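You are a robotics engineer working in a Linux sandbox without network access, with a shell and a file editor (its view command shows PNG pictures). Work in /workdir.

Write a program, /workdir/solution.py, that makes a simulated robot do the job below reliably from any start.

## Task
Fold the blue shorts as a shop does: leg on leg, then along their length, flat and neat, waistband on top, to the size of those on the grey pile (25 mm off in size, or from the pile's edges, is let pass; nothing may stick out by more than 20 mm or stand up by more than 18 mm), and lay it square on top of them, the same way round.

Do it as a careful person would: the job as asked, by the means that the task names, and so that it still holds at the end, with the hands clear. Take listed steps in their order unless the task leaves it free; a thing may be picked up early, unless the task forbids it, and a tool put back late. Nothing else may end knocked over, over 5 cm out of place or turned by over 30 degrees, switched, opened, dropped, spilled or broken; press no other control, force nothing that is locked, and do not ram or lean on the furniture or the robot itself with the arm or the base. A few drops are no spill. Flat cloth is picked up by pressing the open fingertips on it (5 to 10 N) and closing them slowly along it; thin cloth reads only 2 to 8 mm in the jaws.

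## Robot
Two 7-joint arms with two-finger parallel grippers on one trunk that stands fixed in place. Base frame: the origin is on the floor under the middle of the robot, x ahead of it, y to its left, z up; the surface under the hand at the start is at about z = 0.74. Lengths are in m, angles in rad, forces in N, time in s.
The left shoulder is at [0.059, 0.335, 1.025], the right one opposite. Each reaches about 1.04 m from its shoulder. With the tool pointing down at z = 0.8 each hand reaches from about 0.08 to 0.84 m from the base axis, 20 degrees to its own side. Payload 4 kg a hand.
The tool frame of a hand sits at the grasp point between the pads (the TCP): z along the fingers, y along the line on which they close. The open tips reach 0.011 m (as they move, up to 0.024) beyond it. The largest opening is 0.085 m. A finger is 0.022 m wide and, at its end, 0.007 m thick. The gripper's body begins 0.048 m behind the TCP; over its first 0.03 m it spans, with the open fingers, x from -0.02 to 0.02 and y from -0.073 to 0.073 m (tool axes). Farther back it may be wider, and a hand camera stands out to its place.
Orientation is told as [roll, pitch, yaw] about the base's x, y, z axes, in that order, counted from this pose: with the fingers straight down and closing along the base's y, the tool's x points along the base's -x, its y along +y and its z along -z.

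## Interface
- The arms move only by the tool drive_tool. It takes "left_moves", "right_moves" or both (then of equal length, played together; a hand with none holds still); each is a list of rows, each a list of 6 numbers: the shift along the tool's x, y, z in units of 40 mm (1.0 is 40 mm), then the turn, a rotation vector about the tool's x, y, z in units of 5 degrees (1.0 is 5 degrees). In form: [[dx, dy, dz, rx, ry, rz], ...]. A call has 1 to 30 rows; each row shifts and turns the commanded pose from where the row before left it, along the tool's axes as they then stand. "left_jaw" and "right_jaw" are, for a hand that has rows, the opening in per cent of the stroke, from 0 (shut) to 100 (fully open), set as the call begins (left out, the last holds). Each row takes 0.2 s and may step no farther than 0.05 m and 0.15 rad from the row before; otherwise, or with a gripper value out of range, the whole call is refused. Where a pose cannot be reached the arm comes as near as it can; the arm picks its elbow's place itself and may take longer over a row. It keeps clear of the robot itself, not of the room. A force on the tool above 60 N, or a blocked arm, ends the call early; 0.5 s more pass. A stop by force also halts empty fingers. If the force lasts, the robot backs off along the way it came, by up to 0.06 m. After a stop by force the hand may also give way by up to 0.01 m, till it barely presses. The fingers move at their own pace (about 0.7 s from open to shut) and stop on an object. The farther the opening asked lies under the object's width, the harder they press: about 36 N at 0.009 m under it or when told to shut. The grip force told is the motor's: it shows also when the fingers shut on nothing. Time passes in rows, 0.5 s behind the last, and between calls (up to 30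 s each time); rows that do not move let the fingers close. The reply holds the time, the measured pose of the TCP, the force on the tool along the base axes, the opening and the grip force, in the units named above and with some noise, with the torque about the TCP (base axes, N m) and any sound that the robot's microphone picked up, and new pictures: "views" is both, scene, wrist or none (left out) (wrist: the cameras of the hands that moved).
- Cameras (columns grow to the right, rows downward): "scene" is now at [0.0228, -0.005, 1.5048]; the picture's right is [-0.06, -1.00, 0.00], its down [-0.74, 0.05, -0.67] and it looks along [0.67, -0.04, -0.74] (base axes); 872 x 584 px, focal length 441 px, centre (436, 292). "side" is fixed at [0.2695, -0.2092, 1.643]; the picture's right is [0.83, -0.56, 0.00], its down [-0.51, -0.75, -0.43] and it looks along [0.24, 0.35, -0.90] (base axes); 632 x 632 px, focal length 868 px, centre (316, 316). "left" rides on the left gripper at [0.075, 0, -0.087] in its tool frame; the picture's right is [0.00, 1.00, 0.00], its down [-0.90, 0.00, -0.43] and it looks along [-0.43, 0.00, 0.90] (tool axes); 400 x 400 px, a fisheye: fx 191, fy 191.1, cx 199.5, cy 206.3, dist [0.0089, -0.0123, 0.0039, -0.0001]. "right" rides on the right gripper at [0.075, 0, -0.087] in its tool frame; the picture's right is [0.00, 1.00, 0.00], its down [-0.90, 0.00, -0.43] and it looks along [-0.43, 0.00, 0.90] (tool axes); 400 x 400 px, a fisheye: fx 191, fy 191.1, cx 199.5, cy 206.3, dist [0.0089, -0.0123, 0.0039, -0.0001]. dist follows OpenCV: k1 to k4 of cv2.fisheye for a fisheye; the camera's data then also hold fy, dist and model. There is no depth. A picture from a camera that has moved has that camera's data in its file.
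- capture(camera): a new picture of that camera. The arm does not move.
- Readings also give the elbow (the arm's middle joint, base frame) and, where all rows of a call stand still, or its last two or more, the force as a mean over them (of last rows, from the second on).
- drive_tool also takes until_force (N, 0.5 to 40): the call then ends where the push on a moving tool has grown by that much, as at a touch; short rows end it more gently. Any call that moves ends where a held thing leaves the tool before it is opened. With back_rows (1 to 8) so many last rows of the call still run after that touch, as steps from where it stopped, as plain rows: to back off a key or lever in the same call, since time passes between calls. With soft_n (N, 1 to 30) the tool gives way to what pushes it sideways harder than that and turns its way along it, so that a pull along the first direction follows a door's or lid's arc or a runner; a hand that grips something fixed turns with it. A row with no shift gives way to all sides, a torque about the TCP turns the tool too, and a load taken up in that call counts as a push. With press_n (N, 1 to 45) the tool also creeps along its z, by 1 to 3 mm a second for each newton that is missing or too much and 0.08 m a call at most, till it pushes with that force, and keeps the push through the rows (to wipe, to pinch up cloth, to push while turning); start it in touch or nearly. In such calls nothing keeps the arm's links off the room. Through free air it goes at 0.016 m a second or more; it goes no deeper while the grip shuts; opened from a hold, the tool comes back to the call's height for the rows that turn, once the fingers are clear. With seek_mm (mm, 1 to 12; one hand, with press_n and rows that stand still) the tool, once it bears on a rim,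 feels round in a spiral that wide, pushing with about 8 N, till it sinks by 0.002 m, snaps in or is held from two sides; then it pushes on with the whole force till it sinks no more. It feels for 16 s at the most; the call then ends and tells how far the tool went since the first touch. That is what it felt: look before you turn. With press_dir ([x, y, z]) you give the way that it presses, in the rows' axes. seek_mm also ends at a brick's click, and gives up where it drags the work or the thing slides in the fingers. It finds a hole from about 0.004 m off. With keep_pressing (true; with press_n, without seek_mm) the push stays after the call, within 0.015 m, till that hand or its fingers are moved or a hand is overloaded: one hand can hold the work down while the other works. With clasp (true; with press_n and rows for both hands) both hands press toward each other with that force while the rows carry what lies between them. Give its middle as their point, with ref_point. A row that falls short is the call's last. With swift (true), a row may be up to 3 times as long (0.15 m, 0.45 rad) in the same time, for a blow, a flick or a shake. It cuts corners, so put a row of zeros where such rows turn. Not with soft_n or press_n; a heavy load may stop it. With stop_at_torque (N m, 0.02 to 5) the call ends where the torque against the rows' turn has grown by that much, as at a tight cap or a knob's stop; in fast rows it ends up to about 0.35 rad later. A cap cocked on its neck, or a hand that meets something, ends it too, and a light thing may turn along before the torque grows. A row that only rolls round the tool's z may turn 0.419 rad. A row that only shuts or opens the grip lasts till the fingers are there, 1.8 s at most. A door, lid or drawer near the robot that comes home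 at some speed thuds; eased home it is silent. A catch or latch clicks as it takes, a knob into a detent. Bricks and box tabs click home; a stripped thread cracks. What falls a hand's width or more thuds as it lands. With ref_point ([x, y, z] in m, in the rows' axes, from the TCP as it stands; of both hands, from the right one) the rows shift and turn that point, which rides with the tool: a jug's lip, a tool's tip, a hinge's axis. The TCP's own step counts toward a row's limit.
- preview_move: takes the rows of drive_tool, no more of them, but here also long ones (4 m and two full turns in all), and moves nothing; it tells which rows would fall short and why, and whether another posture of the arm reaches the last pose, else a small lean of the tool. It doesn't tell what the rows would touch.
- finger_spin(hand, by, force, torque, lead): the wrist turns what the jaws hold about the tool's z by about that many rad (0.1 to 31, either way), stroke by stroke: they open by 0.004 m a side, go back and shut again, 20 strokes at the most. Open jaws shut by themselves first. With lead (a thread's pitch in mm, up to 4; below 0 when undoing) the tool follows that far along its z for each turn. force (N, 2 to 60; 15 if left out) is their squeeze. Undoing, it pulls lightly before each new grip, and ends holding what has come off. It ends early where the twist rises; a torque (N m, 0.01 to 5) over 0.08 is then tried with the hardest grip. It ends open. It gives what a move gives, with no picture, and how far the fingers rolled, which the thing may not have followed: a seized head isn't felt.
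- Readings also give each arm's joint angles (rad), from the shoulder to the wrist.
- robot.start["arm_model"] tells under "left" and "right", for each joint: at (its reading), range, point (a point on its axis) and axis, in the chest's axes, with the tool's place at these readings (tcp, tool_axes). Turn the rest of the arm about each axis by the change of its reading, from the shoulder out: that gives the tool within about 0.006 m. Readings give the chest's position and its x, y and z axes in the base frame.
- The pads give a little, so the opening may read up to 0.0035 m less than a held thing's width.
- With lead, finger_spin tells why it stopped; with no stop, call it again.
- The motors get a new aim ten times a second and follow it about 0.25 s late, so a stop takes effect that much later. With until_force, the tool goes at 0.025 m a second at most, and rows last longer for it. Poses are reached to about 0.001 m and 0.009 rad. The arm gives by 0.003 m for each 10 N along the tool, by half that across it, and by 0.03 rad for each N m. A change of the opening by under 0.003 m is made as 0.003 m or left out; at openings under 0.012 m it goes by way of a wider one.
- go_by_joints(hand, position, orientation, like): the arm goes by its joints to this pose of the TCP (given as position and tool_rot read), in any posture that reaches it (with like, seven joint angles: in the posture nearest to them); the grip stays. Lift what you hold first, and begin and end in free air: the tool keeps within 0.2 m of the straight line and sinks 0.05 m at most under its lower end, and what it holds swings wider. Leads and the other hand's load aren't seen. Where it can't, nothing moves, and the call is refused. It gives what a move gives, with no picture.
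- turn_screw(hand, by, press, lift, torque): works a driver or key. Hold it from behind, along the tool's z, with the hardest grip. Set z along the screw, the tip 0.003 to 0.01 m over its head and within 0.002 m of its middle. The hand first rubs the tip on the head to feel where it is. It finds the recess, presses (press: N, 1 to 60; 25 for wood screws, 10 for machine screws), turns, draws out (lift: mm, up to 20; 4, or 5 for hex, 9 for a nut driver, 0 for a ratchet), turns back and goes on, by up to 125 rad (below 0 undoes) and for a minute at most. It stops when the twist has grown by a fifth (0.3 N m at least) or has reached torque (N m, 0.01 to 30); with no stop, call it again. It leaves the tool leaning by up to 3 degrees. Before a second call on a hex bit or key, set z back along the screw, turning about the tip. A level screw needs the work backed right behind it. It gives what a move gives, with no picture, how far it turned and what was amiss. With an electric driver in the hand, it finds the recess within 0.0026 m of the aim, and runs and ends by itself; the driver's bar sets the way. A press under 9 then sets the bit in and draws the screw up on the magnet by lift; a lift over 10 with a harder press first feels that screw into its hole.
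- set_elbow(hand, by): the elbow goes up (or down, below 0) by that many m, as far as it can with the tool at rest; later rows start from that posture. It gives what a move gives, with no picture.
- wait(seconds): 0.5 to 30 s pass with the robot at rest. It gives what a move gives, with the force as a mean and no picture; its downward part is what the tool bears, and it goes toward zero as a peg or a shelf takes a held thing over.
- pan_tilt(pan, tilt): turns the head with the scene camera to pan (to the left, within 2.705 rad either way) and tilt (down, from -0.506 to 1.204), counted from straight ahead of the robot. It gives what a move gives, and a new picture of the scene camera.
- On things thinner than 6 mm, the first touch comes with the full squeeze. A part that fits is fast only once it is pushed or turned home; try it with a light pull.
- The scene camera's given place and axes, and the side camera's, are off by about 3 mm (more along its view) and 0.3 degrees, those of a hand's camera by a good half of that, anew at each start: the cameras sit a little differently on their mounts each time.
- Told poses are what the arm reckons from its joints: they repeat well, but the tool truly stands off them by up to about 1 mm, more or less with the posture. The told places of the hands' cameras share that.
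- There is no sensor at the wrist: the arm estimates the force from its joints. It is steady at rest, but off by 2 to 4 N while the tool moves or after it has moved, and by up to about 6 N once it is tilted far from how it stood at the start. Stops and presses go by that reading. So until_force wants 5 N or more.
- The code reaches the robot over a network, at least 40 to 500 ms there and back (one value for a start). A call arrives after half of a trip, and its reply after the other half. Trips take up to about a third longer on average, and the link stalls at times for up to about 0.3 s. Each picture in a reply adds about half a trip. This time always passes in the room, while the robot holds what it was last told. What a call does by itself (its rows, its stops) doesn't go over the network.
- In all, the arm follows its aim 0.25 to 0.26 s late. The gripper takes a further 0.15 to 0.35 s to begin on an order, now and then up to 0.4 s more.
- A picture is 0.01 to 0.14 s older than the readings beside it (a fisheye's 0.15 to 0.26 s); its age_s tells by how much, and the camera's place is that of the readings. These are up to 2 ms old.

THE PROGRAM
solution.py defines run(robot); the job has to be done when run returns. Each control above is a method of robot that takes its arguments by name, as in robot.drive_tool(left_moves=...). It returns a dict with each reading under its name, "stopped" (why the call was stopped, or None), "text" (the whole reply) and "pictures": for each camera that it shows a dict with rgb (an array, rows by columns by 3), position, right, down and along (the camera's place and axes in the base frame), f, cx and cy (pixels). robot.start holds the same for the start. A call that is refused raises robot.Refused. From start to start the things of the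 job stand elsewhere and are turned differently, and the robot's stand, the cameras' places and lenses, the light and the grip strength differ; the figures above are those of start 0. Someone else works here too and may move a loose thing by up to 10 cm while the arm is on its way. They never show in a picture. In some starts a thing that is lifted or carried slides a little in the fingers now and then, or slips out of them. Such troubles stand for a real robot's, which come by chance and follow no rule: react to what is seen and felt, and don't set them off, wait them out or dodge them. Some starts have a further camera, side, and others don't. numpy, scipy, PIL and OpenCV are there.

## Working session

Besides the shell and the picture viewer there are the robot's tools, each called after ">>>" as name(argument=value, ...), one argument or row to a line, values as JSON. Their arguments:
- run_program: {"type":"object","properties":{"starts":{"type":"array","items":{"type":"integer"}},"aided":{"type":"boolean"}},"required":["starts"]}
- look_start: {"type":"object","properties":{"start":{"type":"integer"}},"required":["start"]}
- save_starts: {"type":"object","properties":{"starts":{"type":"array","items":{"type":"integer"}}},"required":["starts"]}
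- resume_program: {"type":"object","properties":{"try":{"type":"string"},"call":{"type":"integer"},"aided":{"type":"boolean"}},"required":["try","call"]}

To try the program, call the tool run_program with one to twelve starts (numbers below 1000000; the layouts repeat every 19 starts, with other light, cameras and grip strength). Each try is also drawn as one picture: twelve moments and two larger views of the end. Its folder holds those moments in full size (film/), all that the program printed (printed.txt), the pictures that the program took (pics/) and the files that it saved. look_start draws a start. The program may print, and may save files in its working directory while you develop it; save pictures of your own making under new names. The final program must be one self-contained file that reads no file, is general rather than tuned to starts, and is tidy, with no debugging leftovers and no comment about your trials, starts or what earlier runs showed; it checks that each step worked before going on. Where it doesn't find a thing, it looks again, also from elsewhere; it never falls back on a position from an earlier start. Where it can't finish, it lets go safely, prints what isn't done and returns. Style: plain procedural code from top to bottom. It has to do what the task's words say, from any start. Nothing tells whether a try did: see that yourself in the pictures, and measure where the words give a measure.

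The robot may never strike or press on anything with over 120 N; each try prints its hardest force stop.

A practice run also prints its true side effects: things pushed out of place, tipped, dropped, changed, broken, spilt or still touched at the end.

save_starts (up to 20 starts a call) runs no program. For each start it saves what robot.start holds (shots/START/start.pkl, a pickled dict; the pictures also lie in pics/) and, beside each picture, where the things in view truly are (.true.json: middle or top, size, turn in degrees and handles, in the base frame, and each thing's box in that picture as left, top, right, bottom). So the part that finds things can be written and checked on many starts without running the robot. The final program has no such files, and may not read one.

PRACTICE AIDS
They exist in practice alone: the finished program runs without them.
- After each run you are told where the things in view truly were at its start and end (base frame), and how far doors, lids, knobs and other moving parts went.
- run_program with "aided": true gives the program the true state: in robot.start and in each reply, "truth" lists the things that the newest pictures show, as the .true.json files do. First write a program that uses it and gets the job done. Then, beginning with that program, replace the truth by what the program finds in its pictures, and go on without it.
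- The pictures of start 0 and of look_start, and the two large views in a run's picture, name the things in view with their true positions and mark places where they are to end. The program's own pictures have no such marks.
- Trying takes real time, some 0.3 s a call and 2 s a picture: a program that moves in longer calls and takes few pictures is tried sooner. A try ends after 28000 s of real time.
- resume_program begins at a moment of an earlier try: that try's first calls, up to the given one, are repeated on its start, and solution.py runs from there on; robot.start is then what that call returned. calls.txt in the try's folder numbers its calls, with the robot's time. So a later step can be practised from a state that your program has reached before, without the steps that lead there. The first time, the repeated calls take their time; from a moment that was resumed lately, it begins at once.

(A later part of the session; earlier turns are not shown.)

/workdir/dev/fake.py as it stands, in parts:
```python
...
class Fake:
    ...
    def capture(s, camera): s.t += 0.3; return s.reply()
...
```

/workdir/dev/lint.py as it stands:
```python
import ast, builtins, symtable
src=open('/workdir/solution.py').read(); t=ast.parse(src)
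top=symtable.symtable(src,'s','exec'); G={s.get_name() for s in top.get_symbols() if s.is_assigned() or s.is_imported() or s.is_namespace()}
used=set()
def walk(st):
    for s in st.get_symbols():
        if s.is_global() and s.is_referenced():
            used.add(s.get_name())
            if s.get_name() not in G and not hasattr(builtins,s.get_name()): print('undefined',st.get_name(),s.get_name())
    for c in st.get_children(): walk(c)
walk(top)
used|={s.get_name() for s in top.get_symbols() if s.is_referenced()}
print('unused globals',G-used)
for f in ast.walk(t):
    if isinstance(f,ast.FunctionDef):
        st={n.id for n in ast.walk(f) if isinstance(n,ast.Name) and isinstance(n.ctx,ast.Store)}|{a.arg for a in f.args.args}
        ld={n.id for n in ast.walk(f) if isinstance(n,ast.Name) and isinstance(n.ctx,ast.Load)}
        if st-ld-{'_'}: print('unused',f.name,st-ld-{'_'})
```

View /workdir/dev/v.png

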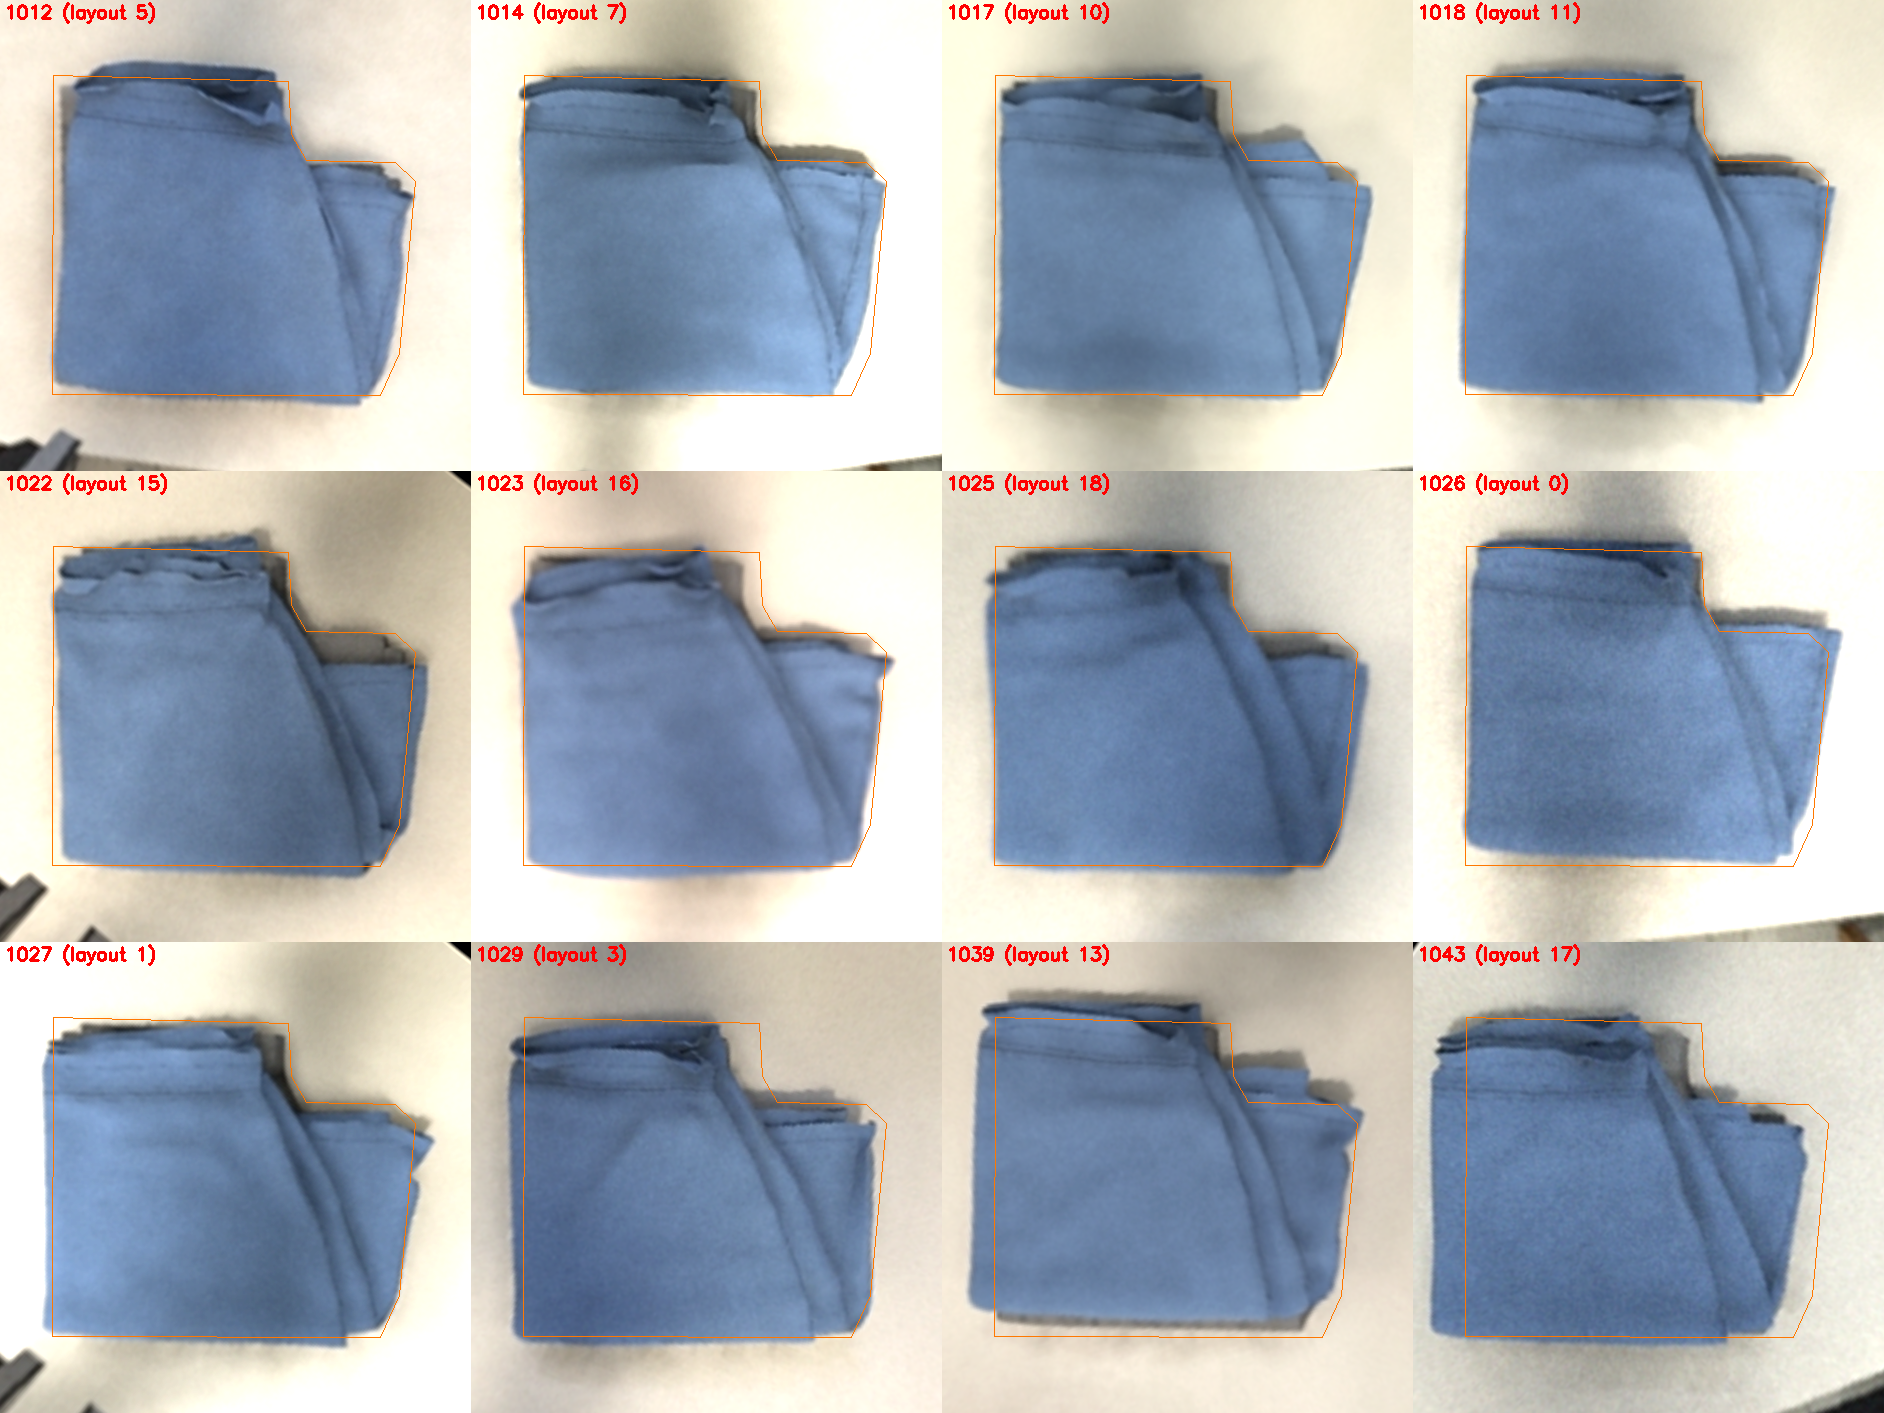

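View /workdir/runs/040_start1023/film.png

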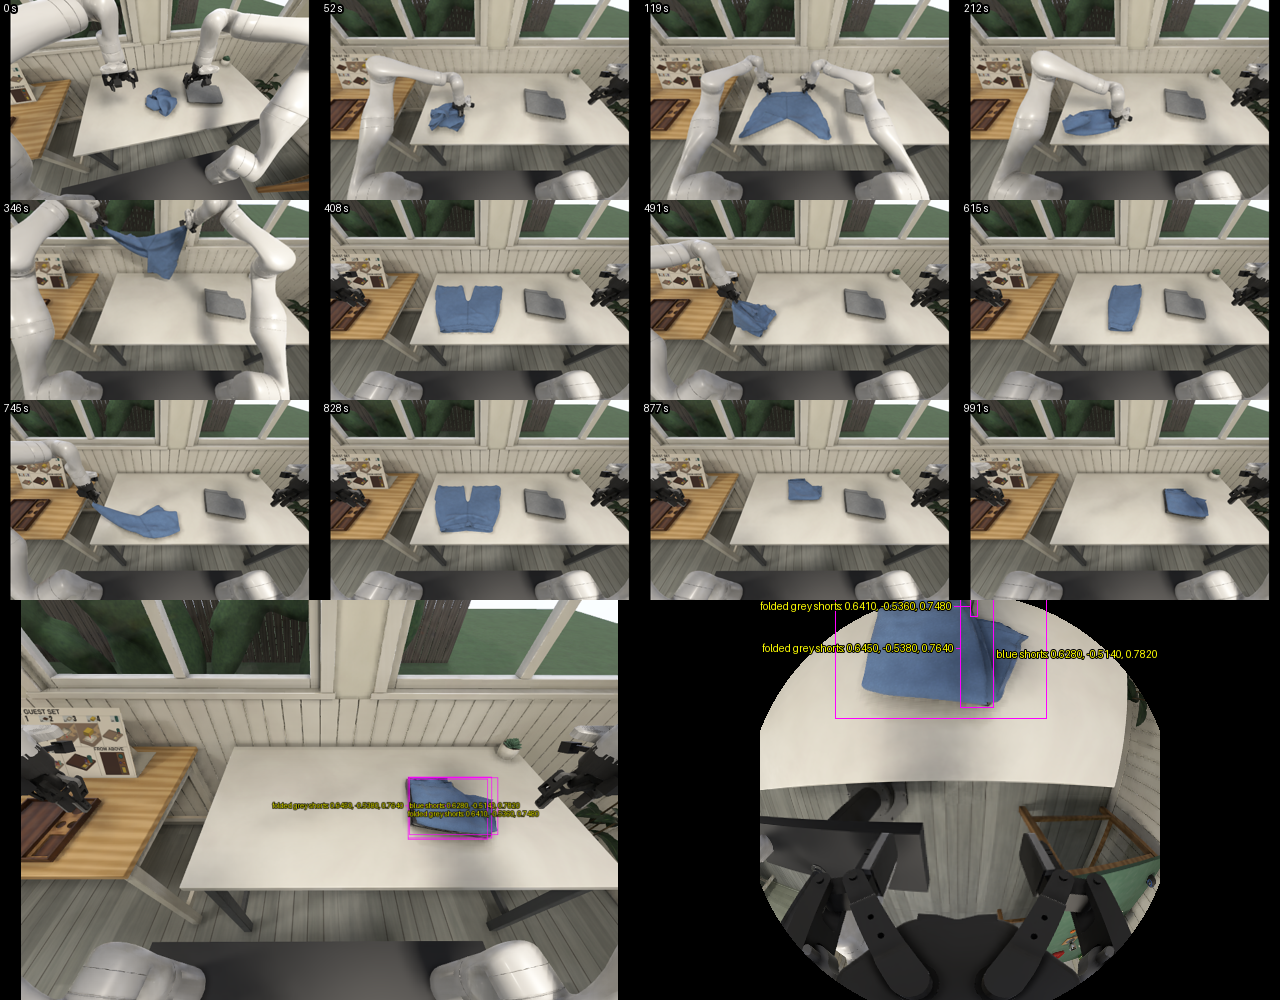

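View /workdir/runs/040_start1029/film.png

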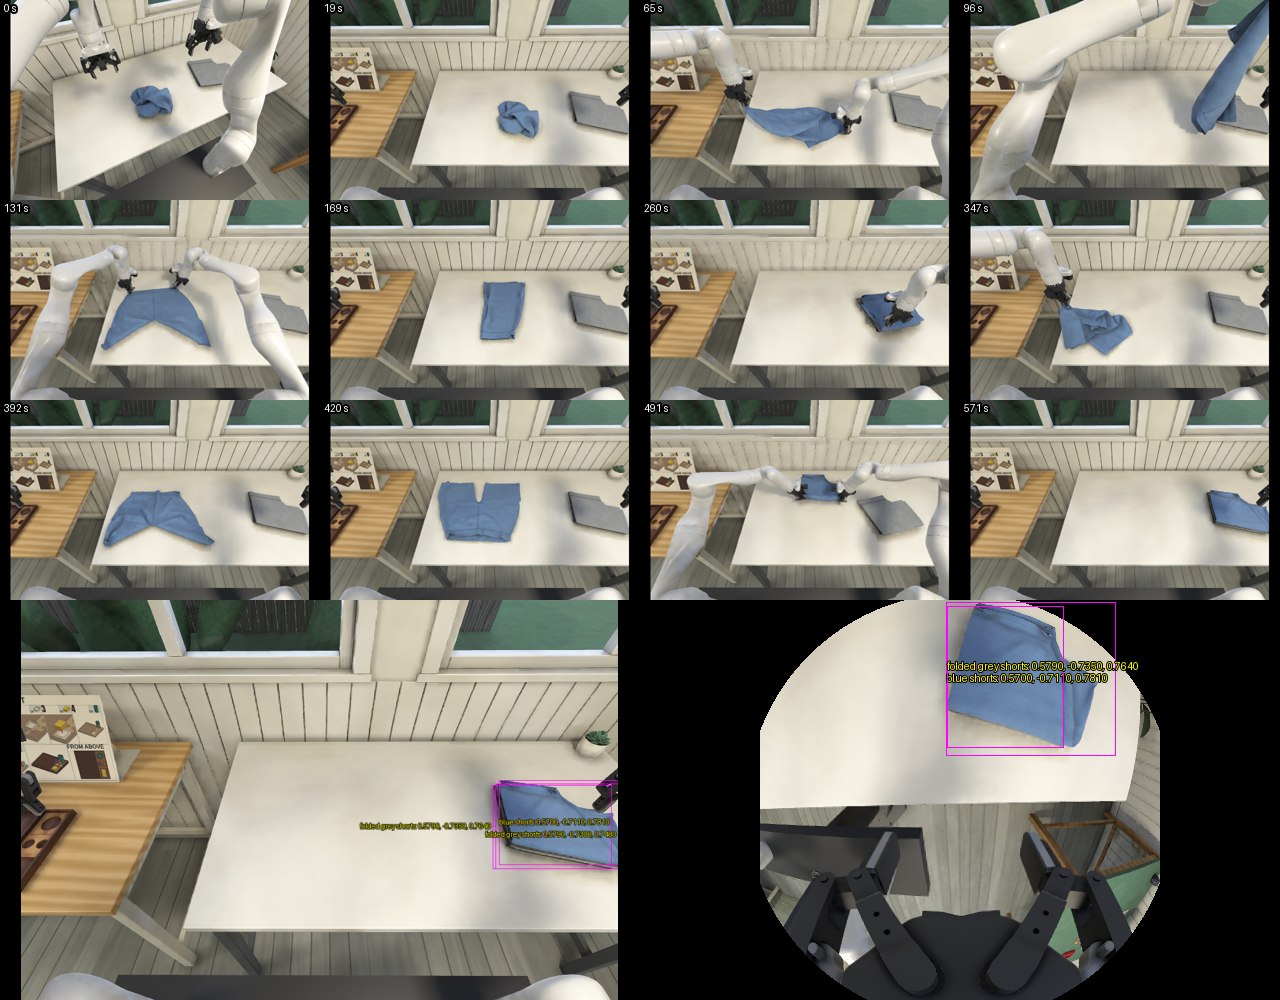

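```bash
cd /workdir; for s in 1012 1014 1017 1018 1022 1023 1025 1026 1027 1029 1039 1043; do echo "$s: $(tail -1 runs/040_start$s/calls.txt | cut -c1-150)"; done; head -3 runs/040_start1026/calls.txt | cut -c1-200; cat dev/dbg.py; ls -la --time-style=full-iso runs/040_start*/film.png | awk '{print $7,$9}'
```

```text
1012: 121 288.4 s drive_tool
1014: 196 487.5 s drive_tool
1017: 154 450.3 s drive_tool
1018: 119 285.6 s drive_tool
1022: 339 884.9 s drive_tool
1023: 428 990.6 s drive_tool
1025: 140 334.2 s drive_tool
1026: 108 258.5 s drive_tool
1027: 104 288.8 s drive_tool
1029: 246 571.2 s drive_tool
1039: 124 322.0 s drive_tool
1043: 127 307.8 s drive_tool
1 7.3 s go_by_joints
2 14.6 s go_by_joints
3 16.1 s pan_tilt
import os, time
T0 = time.time()

def say(*a):
    with open('log.txt', 'a') as f:
        print('[%d|%5.1f|%4.0f]' % (STATE.get('n', 0), STATE.get('t', 0), time.time() - T0), *[np.round(np.asarray(x, float), 3).tolist() if isinstance(x, (np.ndarray, float, np.floating)) else x for x in a], file=f)

def log_reply(r):
    STATE['n'] = STATE.get('n', -1) + 1
    if r.get('pictures'):
        say('PIC')
        for o in r.get('truth') or []:
            if 'blue' in o['name']: STATE['T'] = o; say('   TRUTH', o['top_z'], o['lies_open'], o['own_corners'], o['neck'], o['corners'])
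            if 'grey' in o['name'] and o['centre'][2] > 0.756: STATE['P'] = np.array([*o['centre'][:2], np.radians(o['yaw'] + 90)])

def log_drive(r, poses, kw):
    say('  drive', len(list(poses.values())[0]), ' '.join('%s=%s' % (k[:7], v if isinstance(v, (str, bool, list)) else round(v)) for k, v in kw.items()), r['stopped'] or '', *[(h[0], np.round(AIM[h], 3).tolist(), r[h + '_force'], r[h + '_gripper_width'], np.round(r[h + '_joint angles'], 1)[[0, 2, 6]].tolist()) for h in poses])
    for l in r['text'].split('\n'):
        if 'reach' in l or 'sound' in l or 'clear' in l or 'short by' in l: say('     !', l)

class Done(Exception):
    pass

def start_number():
    return int(os.getcwd().split('start')[-1])
V = {}
00:00:00.000000000 runs/040_start1012/film.png
00:00:00.000000000 runs/040_start1014/film.png
00:00:00.000000000 runs/040_start1017/film.png
00:00:00.000000000 runs/040_start1018/film.png
00:00:00.000000000 runs/040_start1022/film.png
00:00:00.000000000 runs/040_start1023/film.png
00:00:00.000000000 runs/040_start1025/film.png
00:00:00.000000000 runs/040_start1026/film.png
00:00:00.000000000 runs/040_start1027/film.png
00:00:00.000000000 runs/040_start1029/film.png
00:00:00.000000000 runs/040_start1039/film.png
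00:00:00.000000000 runs/040_start1043/film.png
```

```bash
cd /workdir; cmp solution.py dev/final_040.py && cat > solution.py <<'EOF'
def run(robot):
    for camera in ('right',):
        for o in robot.capture(camera=camera).get('truth') or []:
            print(o)
EOF
```

```text
(no output)
```

>>> resume_program(
  try="040_start1026",
  call=108,
  aided=true,
)

```text
start 1026: the program ran to its end; ended at 259 s after 1 calls; force stops 0; side effects: none; picture: runs/041_start1026/film.png
truly, at the start (base frame, m): blue shorts middle [0.492, -0.053, 0.769], its own corners (two of the hem, then the upper outer ends) [[0.429, 0.019, 0.748], [0.402, -0.095, 0.741], [0.562, -0.084, 0.742], [0.478, 0.045, 0.745]], the middle of its top edge [0.581, 0.02, 0.742], 20% lying open; folded grey shorts middle [0.49, -0.463, 0.764], turned -97.0 degrees; folded grey shorts middle [0.483, -0.467, 0.748], turned -100.0 degrees
truly, at the end (base frame, m): blue shorts middle [0.483, -0.442, 0.781], its own corners (two of the hem, then the upper outer ends) [[0.541, -0.618, 0.776], [0.533, -0.619, 0.783], [0.624, -0.516, 0.78], [0.597, -0.49, 0.793]], the middle of its top edge [0.637, -0.333, 0.789], 31% lying open; folded grey shorts middle [0.49, -0.463, 0.764], turned -97.0 degrees; folded grey shorts middle [0.483, -0.467, 0.748], turned -100.0 degrees
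{'name': 'blue shorts', 'centre': [0.483, -0.442, 0.781], 'corners': [[0.389, -0.3, 0.781], [0.35, -0.569, 0.789], [0.533, -0.632, 0.788], [0.642, -0.333, 0.782]], 'top_z': 0.8, 'own_corners': [[0.541, -0.618, 0.776], [0.533, -0.619, 0.783], [0.624, -0.516, 0.78], [0.597, -0.49, 0.793]], 'lies_open': 0.31, 'neck': [0.637, -0.333, 0.789]}
{'name': 'folded grey shorts', 'centre': [0.49, -0.463, 0.764], 'size': [0.317, 0.278, 0.016], 'yaw': -97.0, 'tilt': 0, 'foot_top_z': [0.756, 0.772]}
{'name': 'folded grey shorts', 'centre': [0.483, -0.467, 0.748], 'size': [0.317, 0.278, 0.016], 'yaw': -100.0, 'tilt': 0, 'foot_top_z': [0.737, 0.758]}
```

>>> resume_program(
  try="040_start1012",
  call=121,
  aided=true,
)

```text
start 1012: the program ran to its end; ended at 289 s after 1 calls; force stops 0; side effects: none; picture: runs/042_start1012/film.png
truly, at the start (base frame, m): blue shorts middle [0.638, -0.229, 0.769], its own corners (two of the hem, then the upper outer ends) [[0.554, -0.184, 0.748], [0.57, -0.3, 0.741], [0.715, -0.233, 0.742], [0.59, -0.142, 0.745]], the middle of its top edge [0.696, -0.129, 0.742], 20% lying open; folded grey shorts middle [0.597, -0.554, 0.764], turned -82.0 degrees; folded grey shorts middle [0.593, -0.562, 0.748], turned -84.0 degrees
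truly, at the end (base frame, m): blue shorts middle [0.577, -0.538, 0.781], its own corners (two of the hem, then the upper outer ends) [[0.663, -0.675, 0.787], [0.646, -0.697, 0.788], [0.732, -0.568, 0.798], [0.704, -0.567, 0.796]], the middle of its top edge [0.696, -0.405, 0.798], 31% lying open; folded grey shorts middle [0.597, -0.554, 0.764], turned -82.0 degrees; folded grey shorts middle [0.593, -0.562, 0.748], turned -84.0 degrees
{'name': 'blue shorts', 'centre': [0.577, -0.538, 0.781], 'corners': [[0.708, -0.403, 0.785], [0.447, -0.42, 0.782], [0.472, -0.689, 0.782], [0.652, -0.703, 0.78]], 'top_z': 0.806, 'own_corners': [[0.663, -0.675, 0.787], [0.646, -0.697, 0.788], [0.732, -0.568, 0.798], [0.704, -0.567, 0.796]], 'lies_open': 0.31, 'neck': [0.696, -0.405, 0.798]}
{'name': 'folded grey shorts', 'centre': [0.597, -0.554, 0.764], 'size': [0.317, 0.278, 0.016], 'yaw': -82.0, 'tilt': 0, 'foot_top_z': [0.756, 0.772]}
{'name': 'folded grey shorts', 'centre': [0.593, -0.562, 0.748], 'size': [0.317, 0.278, 0.016], 'yaw': -84.0, 'tilt': 0, 'foot_top_z': [0.737, 0.758]}
```

```bash
cd /workdir; cp solution.py dev/probe.py; cp dev/final_040.py solution.py
```

```text
(no output)
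```

```bash
cd /workdir; cp dev/probe.py solution.py
```

```text
(no output)
```

>>> resume_program(
  try="040_start1025",
  call=140,
  aided=true,
)

```text
start 1025: the program ran to its end; ended at 334 s after 1 calls; force stops 0; side effects: none; picture: runs/043_start1025/film.png
truly, at the start (base frame, m): blue shorts middle [0.556, -0.093, 0.769], its own corners (two of the hem, then the upper outer ends) [[0.476, -0.041, 0.748], [0.482, -0.159, 0.741], [0.633, -0.103, 0.742], [0.515, -0.003, 0.745]], the middle of its top edge [0.622, 0.003, 0.742], 20% lying open; folded grey shorts middle [0.618, -0.442, 0.764], turned -90.0 degrees; folded grey shorts middle [0.61, -0.455, 0.748], turned -93.0 degrees
truly, at the end (base frame, m): blue shorts middle [0.599, -0.417, 0.782], its own corners (two of the hem, then the upper outer ends) [[0.66, -0.582, 0.785], [0.652, -0.579, 0.774], [0.73, -0.443, 0.799], [0.748, -0.451, 0.78]], the middle of its top edge [0.735, -0.292, 0.789], 32% lying open; folded grey shorts middle [0.618, -0.442, 0.764], turned -90.0 degrees; folded grey shorts middle [0.61, -0.455, 0.748], turned -93.0 degrees
{'name': 'blue shorts', 'centre': [0.599, -0.417, 0.782], 'corners': [[0.733, -0.282, 0.788], [0.489, -0.287, 0.79], [0.499, -0.581, 0.779], [0.657, -0.61, 0.774]], 'top_z': 0.802, 'own_corners': [[0.66, -0.582, 0.785], [0.652, -0.579, 0.774], [0.73, -0.443, 0.799], [0.748, -0.451, 0.78]], 'lies_open': 0.32, 'neck': [0.735, -0.292, 0.789]}
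{'name': 'folded grey shorts', 'centre': [0.618, -0.442, 0.764], 'size': [0.317, 0.278, 0.016], 'yaw': -90.0, 'tilt': 0, 'foot_top_z': [0.756, 0.772]}
{'name': 'folded grey shorts', 'centre': [0.61, -0.455, 0.748], 'size': [0.317, 0.278, 0.016], 'yaw': -93.0, 'tilt': 0, 'foot_top_z': [0.737, 0.758]}
```

```bash
cd /workdir; cp dev/final_040.py solution.py
```

```text
(no output)
```

```bash
cd /workdir; cmp solution.py runs/040_start1043/solution.py && echo "same as the file tried"; python3 dev/lint.py; grep -nE "open\(|say\(|log_|truth|pickle|import |TODO|start[0-9]" solution.py; head -12 solution.py; tail -28 solution.py
```

```text
same as the file tried
unused globals {'run'}
8:import cv2
9:import numpy as np
10:from scipy.ndimage import map_coordinates
11:from scipy.optimize import minimize
12:from scipy.spatial.transform import Rotation as Rot
"""Fold the blue shorts and lay them on the grey pile.

The heap is hung up and laid down by its corners till the shorts lie flat with their waistband toward the robot.
Two hands then lay leg on leg and the waistband over the legs, lift the packet by its fold, lay it on the pile and pat it flat.
Each step is checked in a picture; a step that failed is repeated, and a spoiled fold is shaken out and made afresh.
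A pile that is in the way or out of reach is slid aside meanwhile, and slid back at the end.
"""
import cv2
import numpy as np
from scipy.ndimage import map_coordinates
from scipy.optimize import minimize
from scipy.spatial.transform import Rotation as Rot
        return why
    return None


def run(robot):
    for store in (STATE, AIM, HELD, ROOM):
        store.clear()
    COUNT.update(draws=0, lays=0)
    note(robot.start)
    folding = [fold_legs, fold_length, lay_on_pile, pat_down, inspect]
    steps = [survey, make_room, spread, *folding, put_pile_back, park]
    done = failures = restarts = 0
    while done < len(steps):
        why = attempt(steps[done], robot)
        if why is None:
            done, failures = done + 1, 0
            continue
        attempt(put_down, robot)
        failures += 1
        if failures < 4 and not isinstance(why, (Spoiled, Hopeless)):
            continue
        if isinstance(why, Hopeless) or steps[done] not in folding or restarts > 7 or STATE['t'] > LAST_RESTART:
            attempt(put_pile_back, robot)
            attempt(park, robot)
            print(f"Not done, from the step '{steps[done].__name__}' on: {why}.")
            return
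        done, failures, restarts = steps.index(make_room), 0, restarts + 1
    print('The shorts lie folded on the pile.')
```

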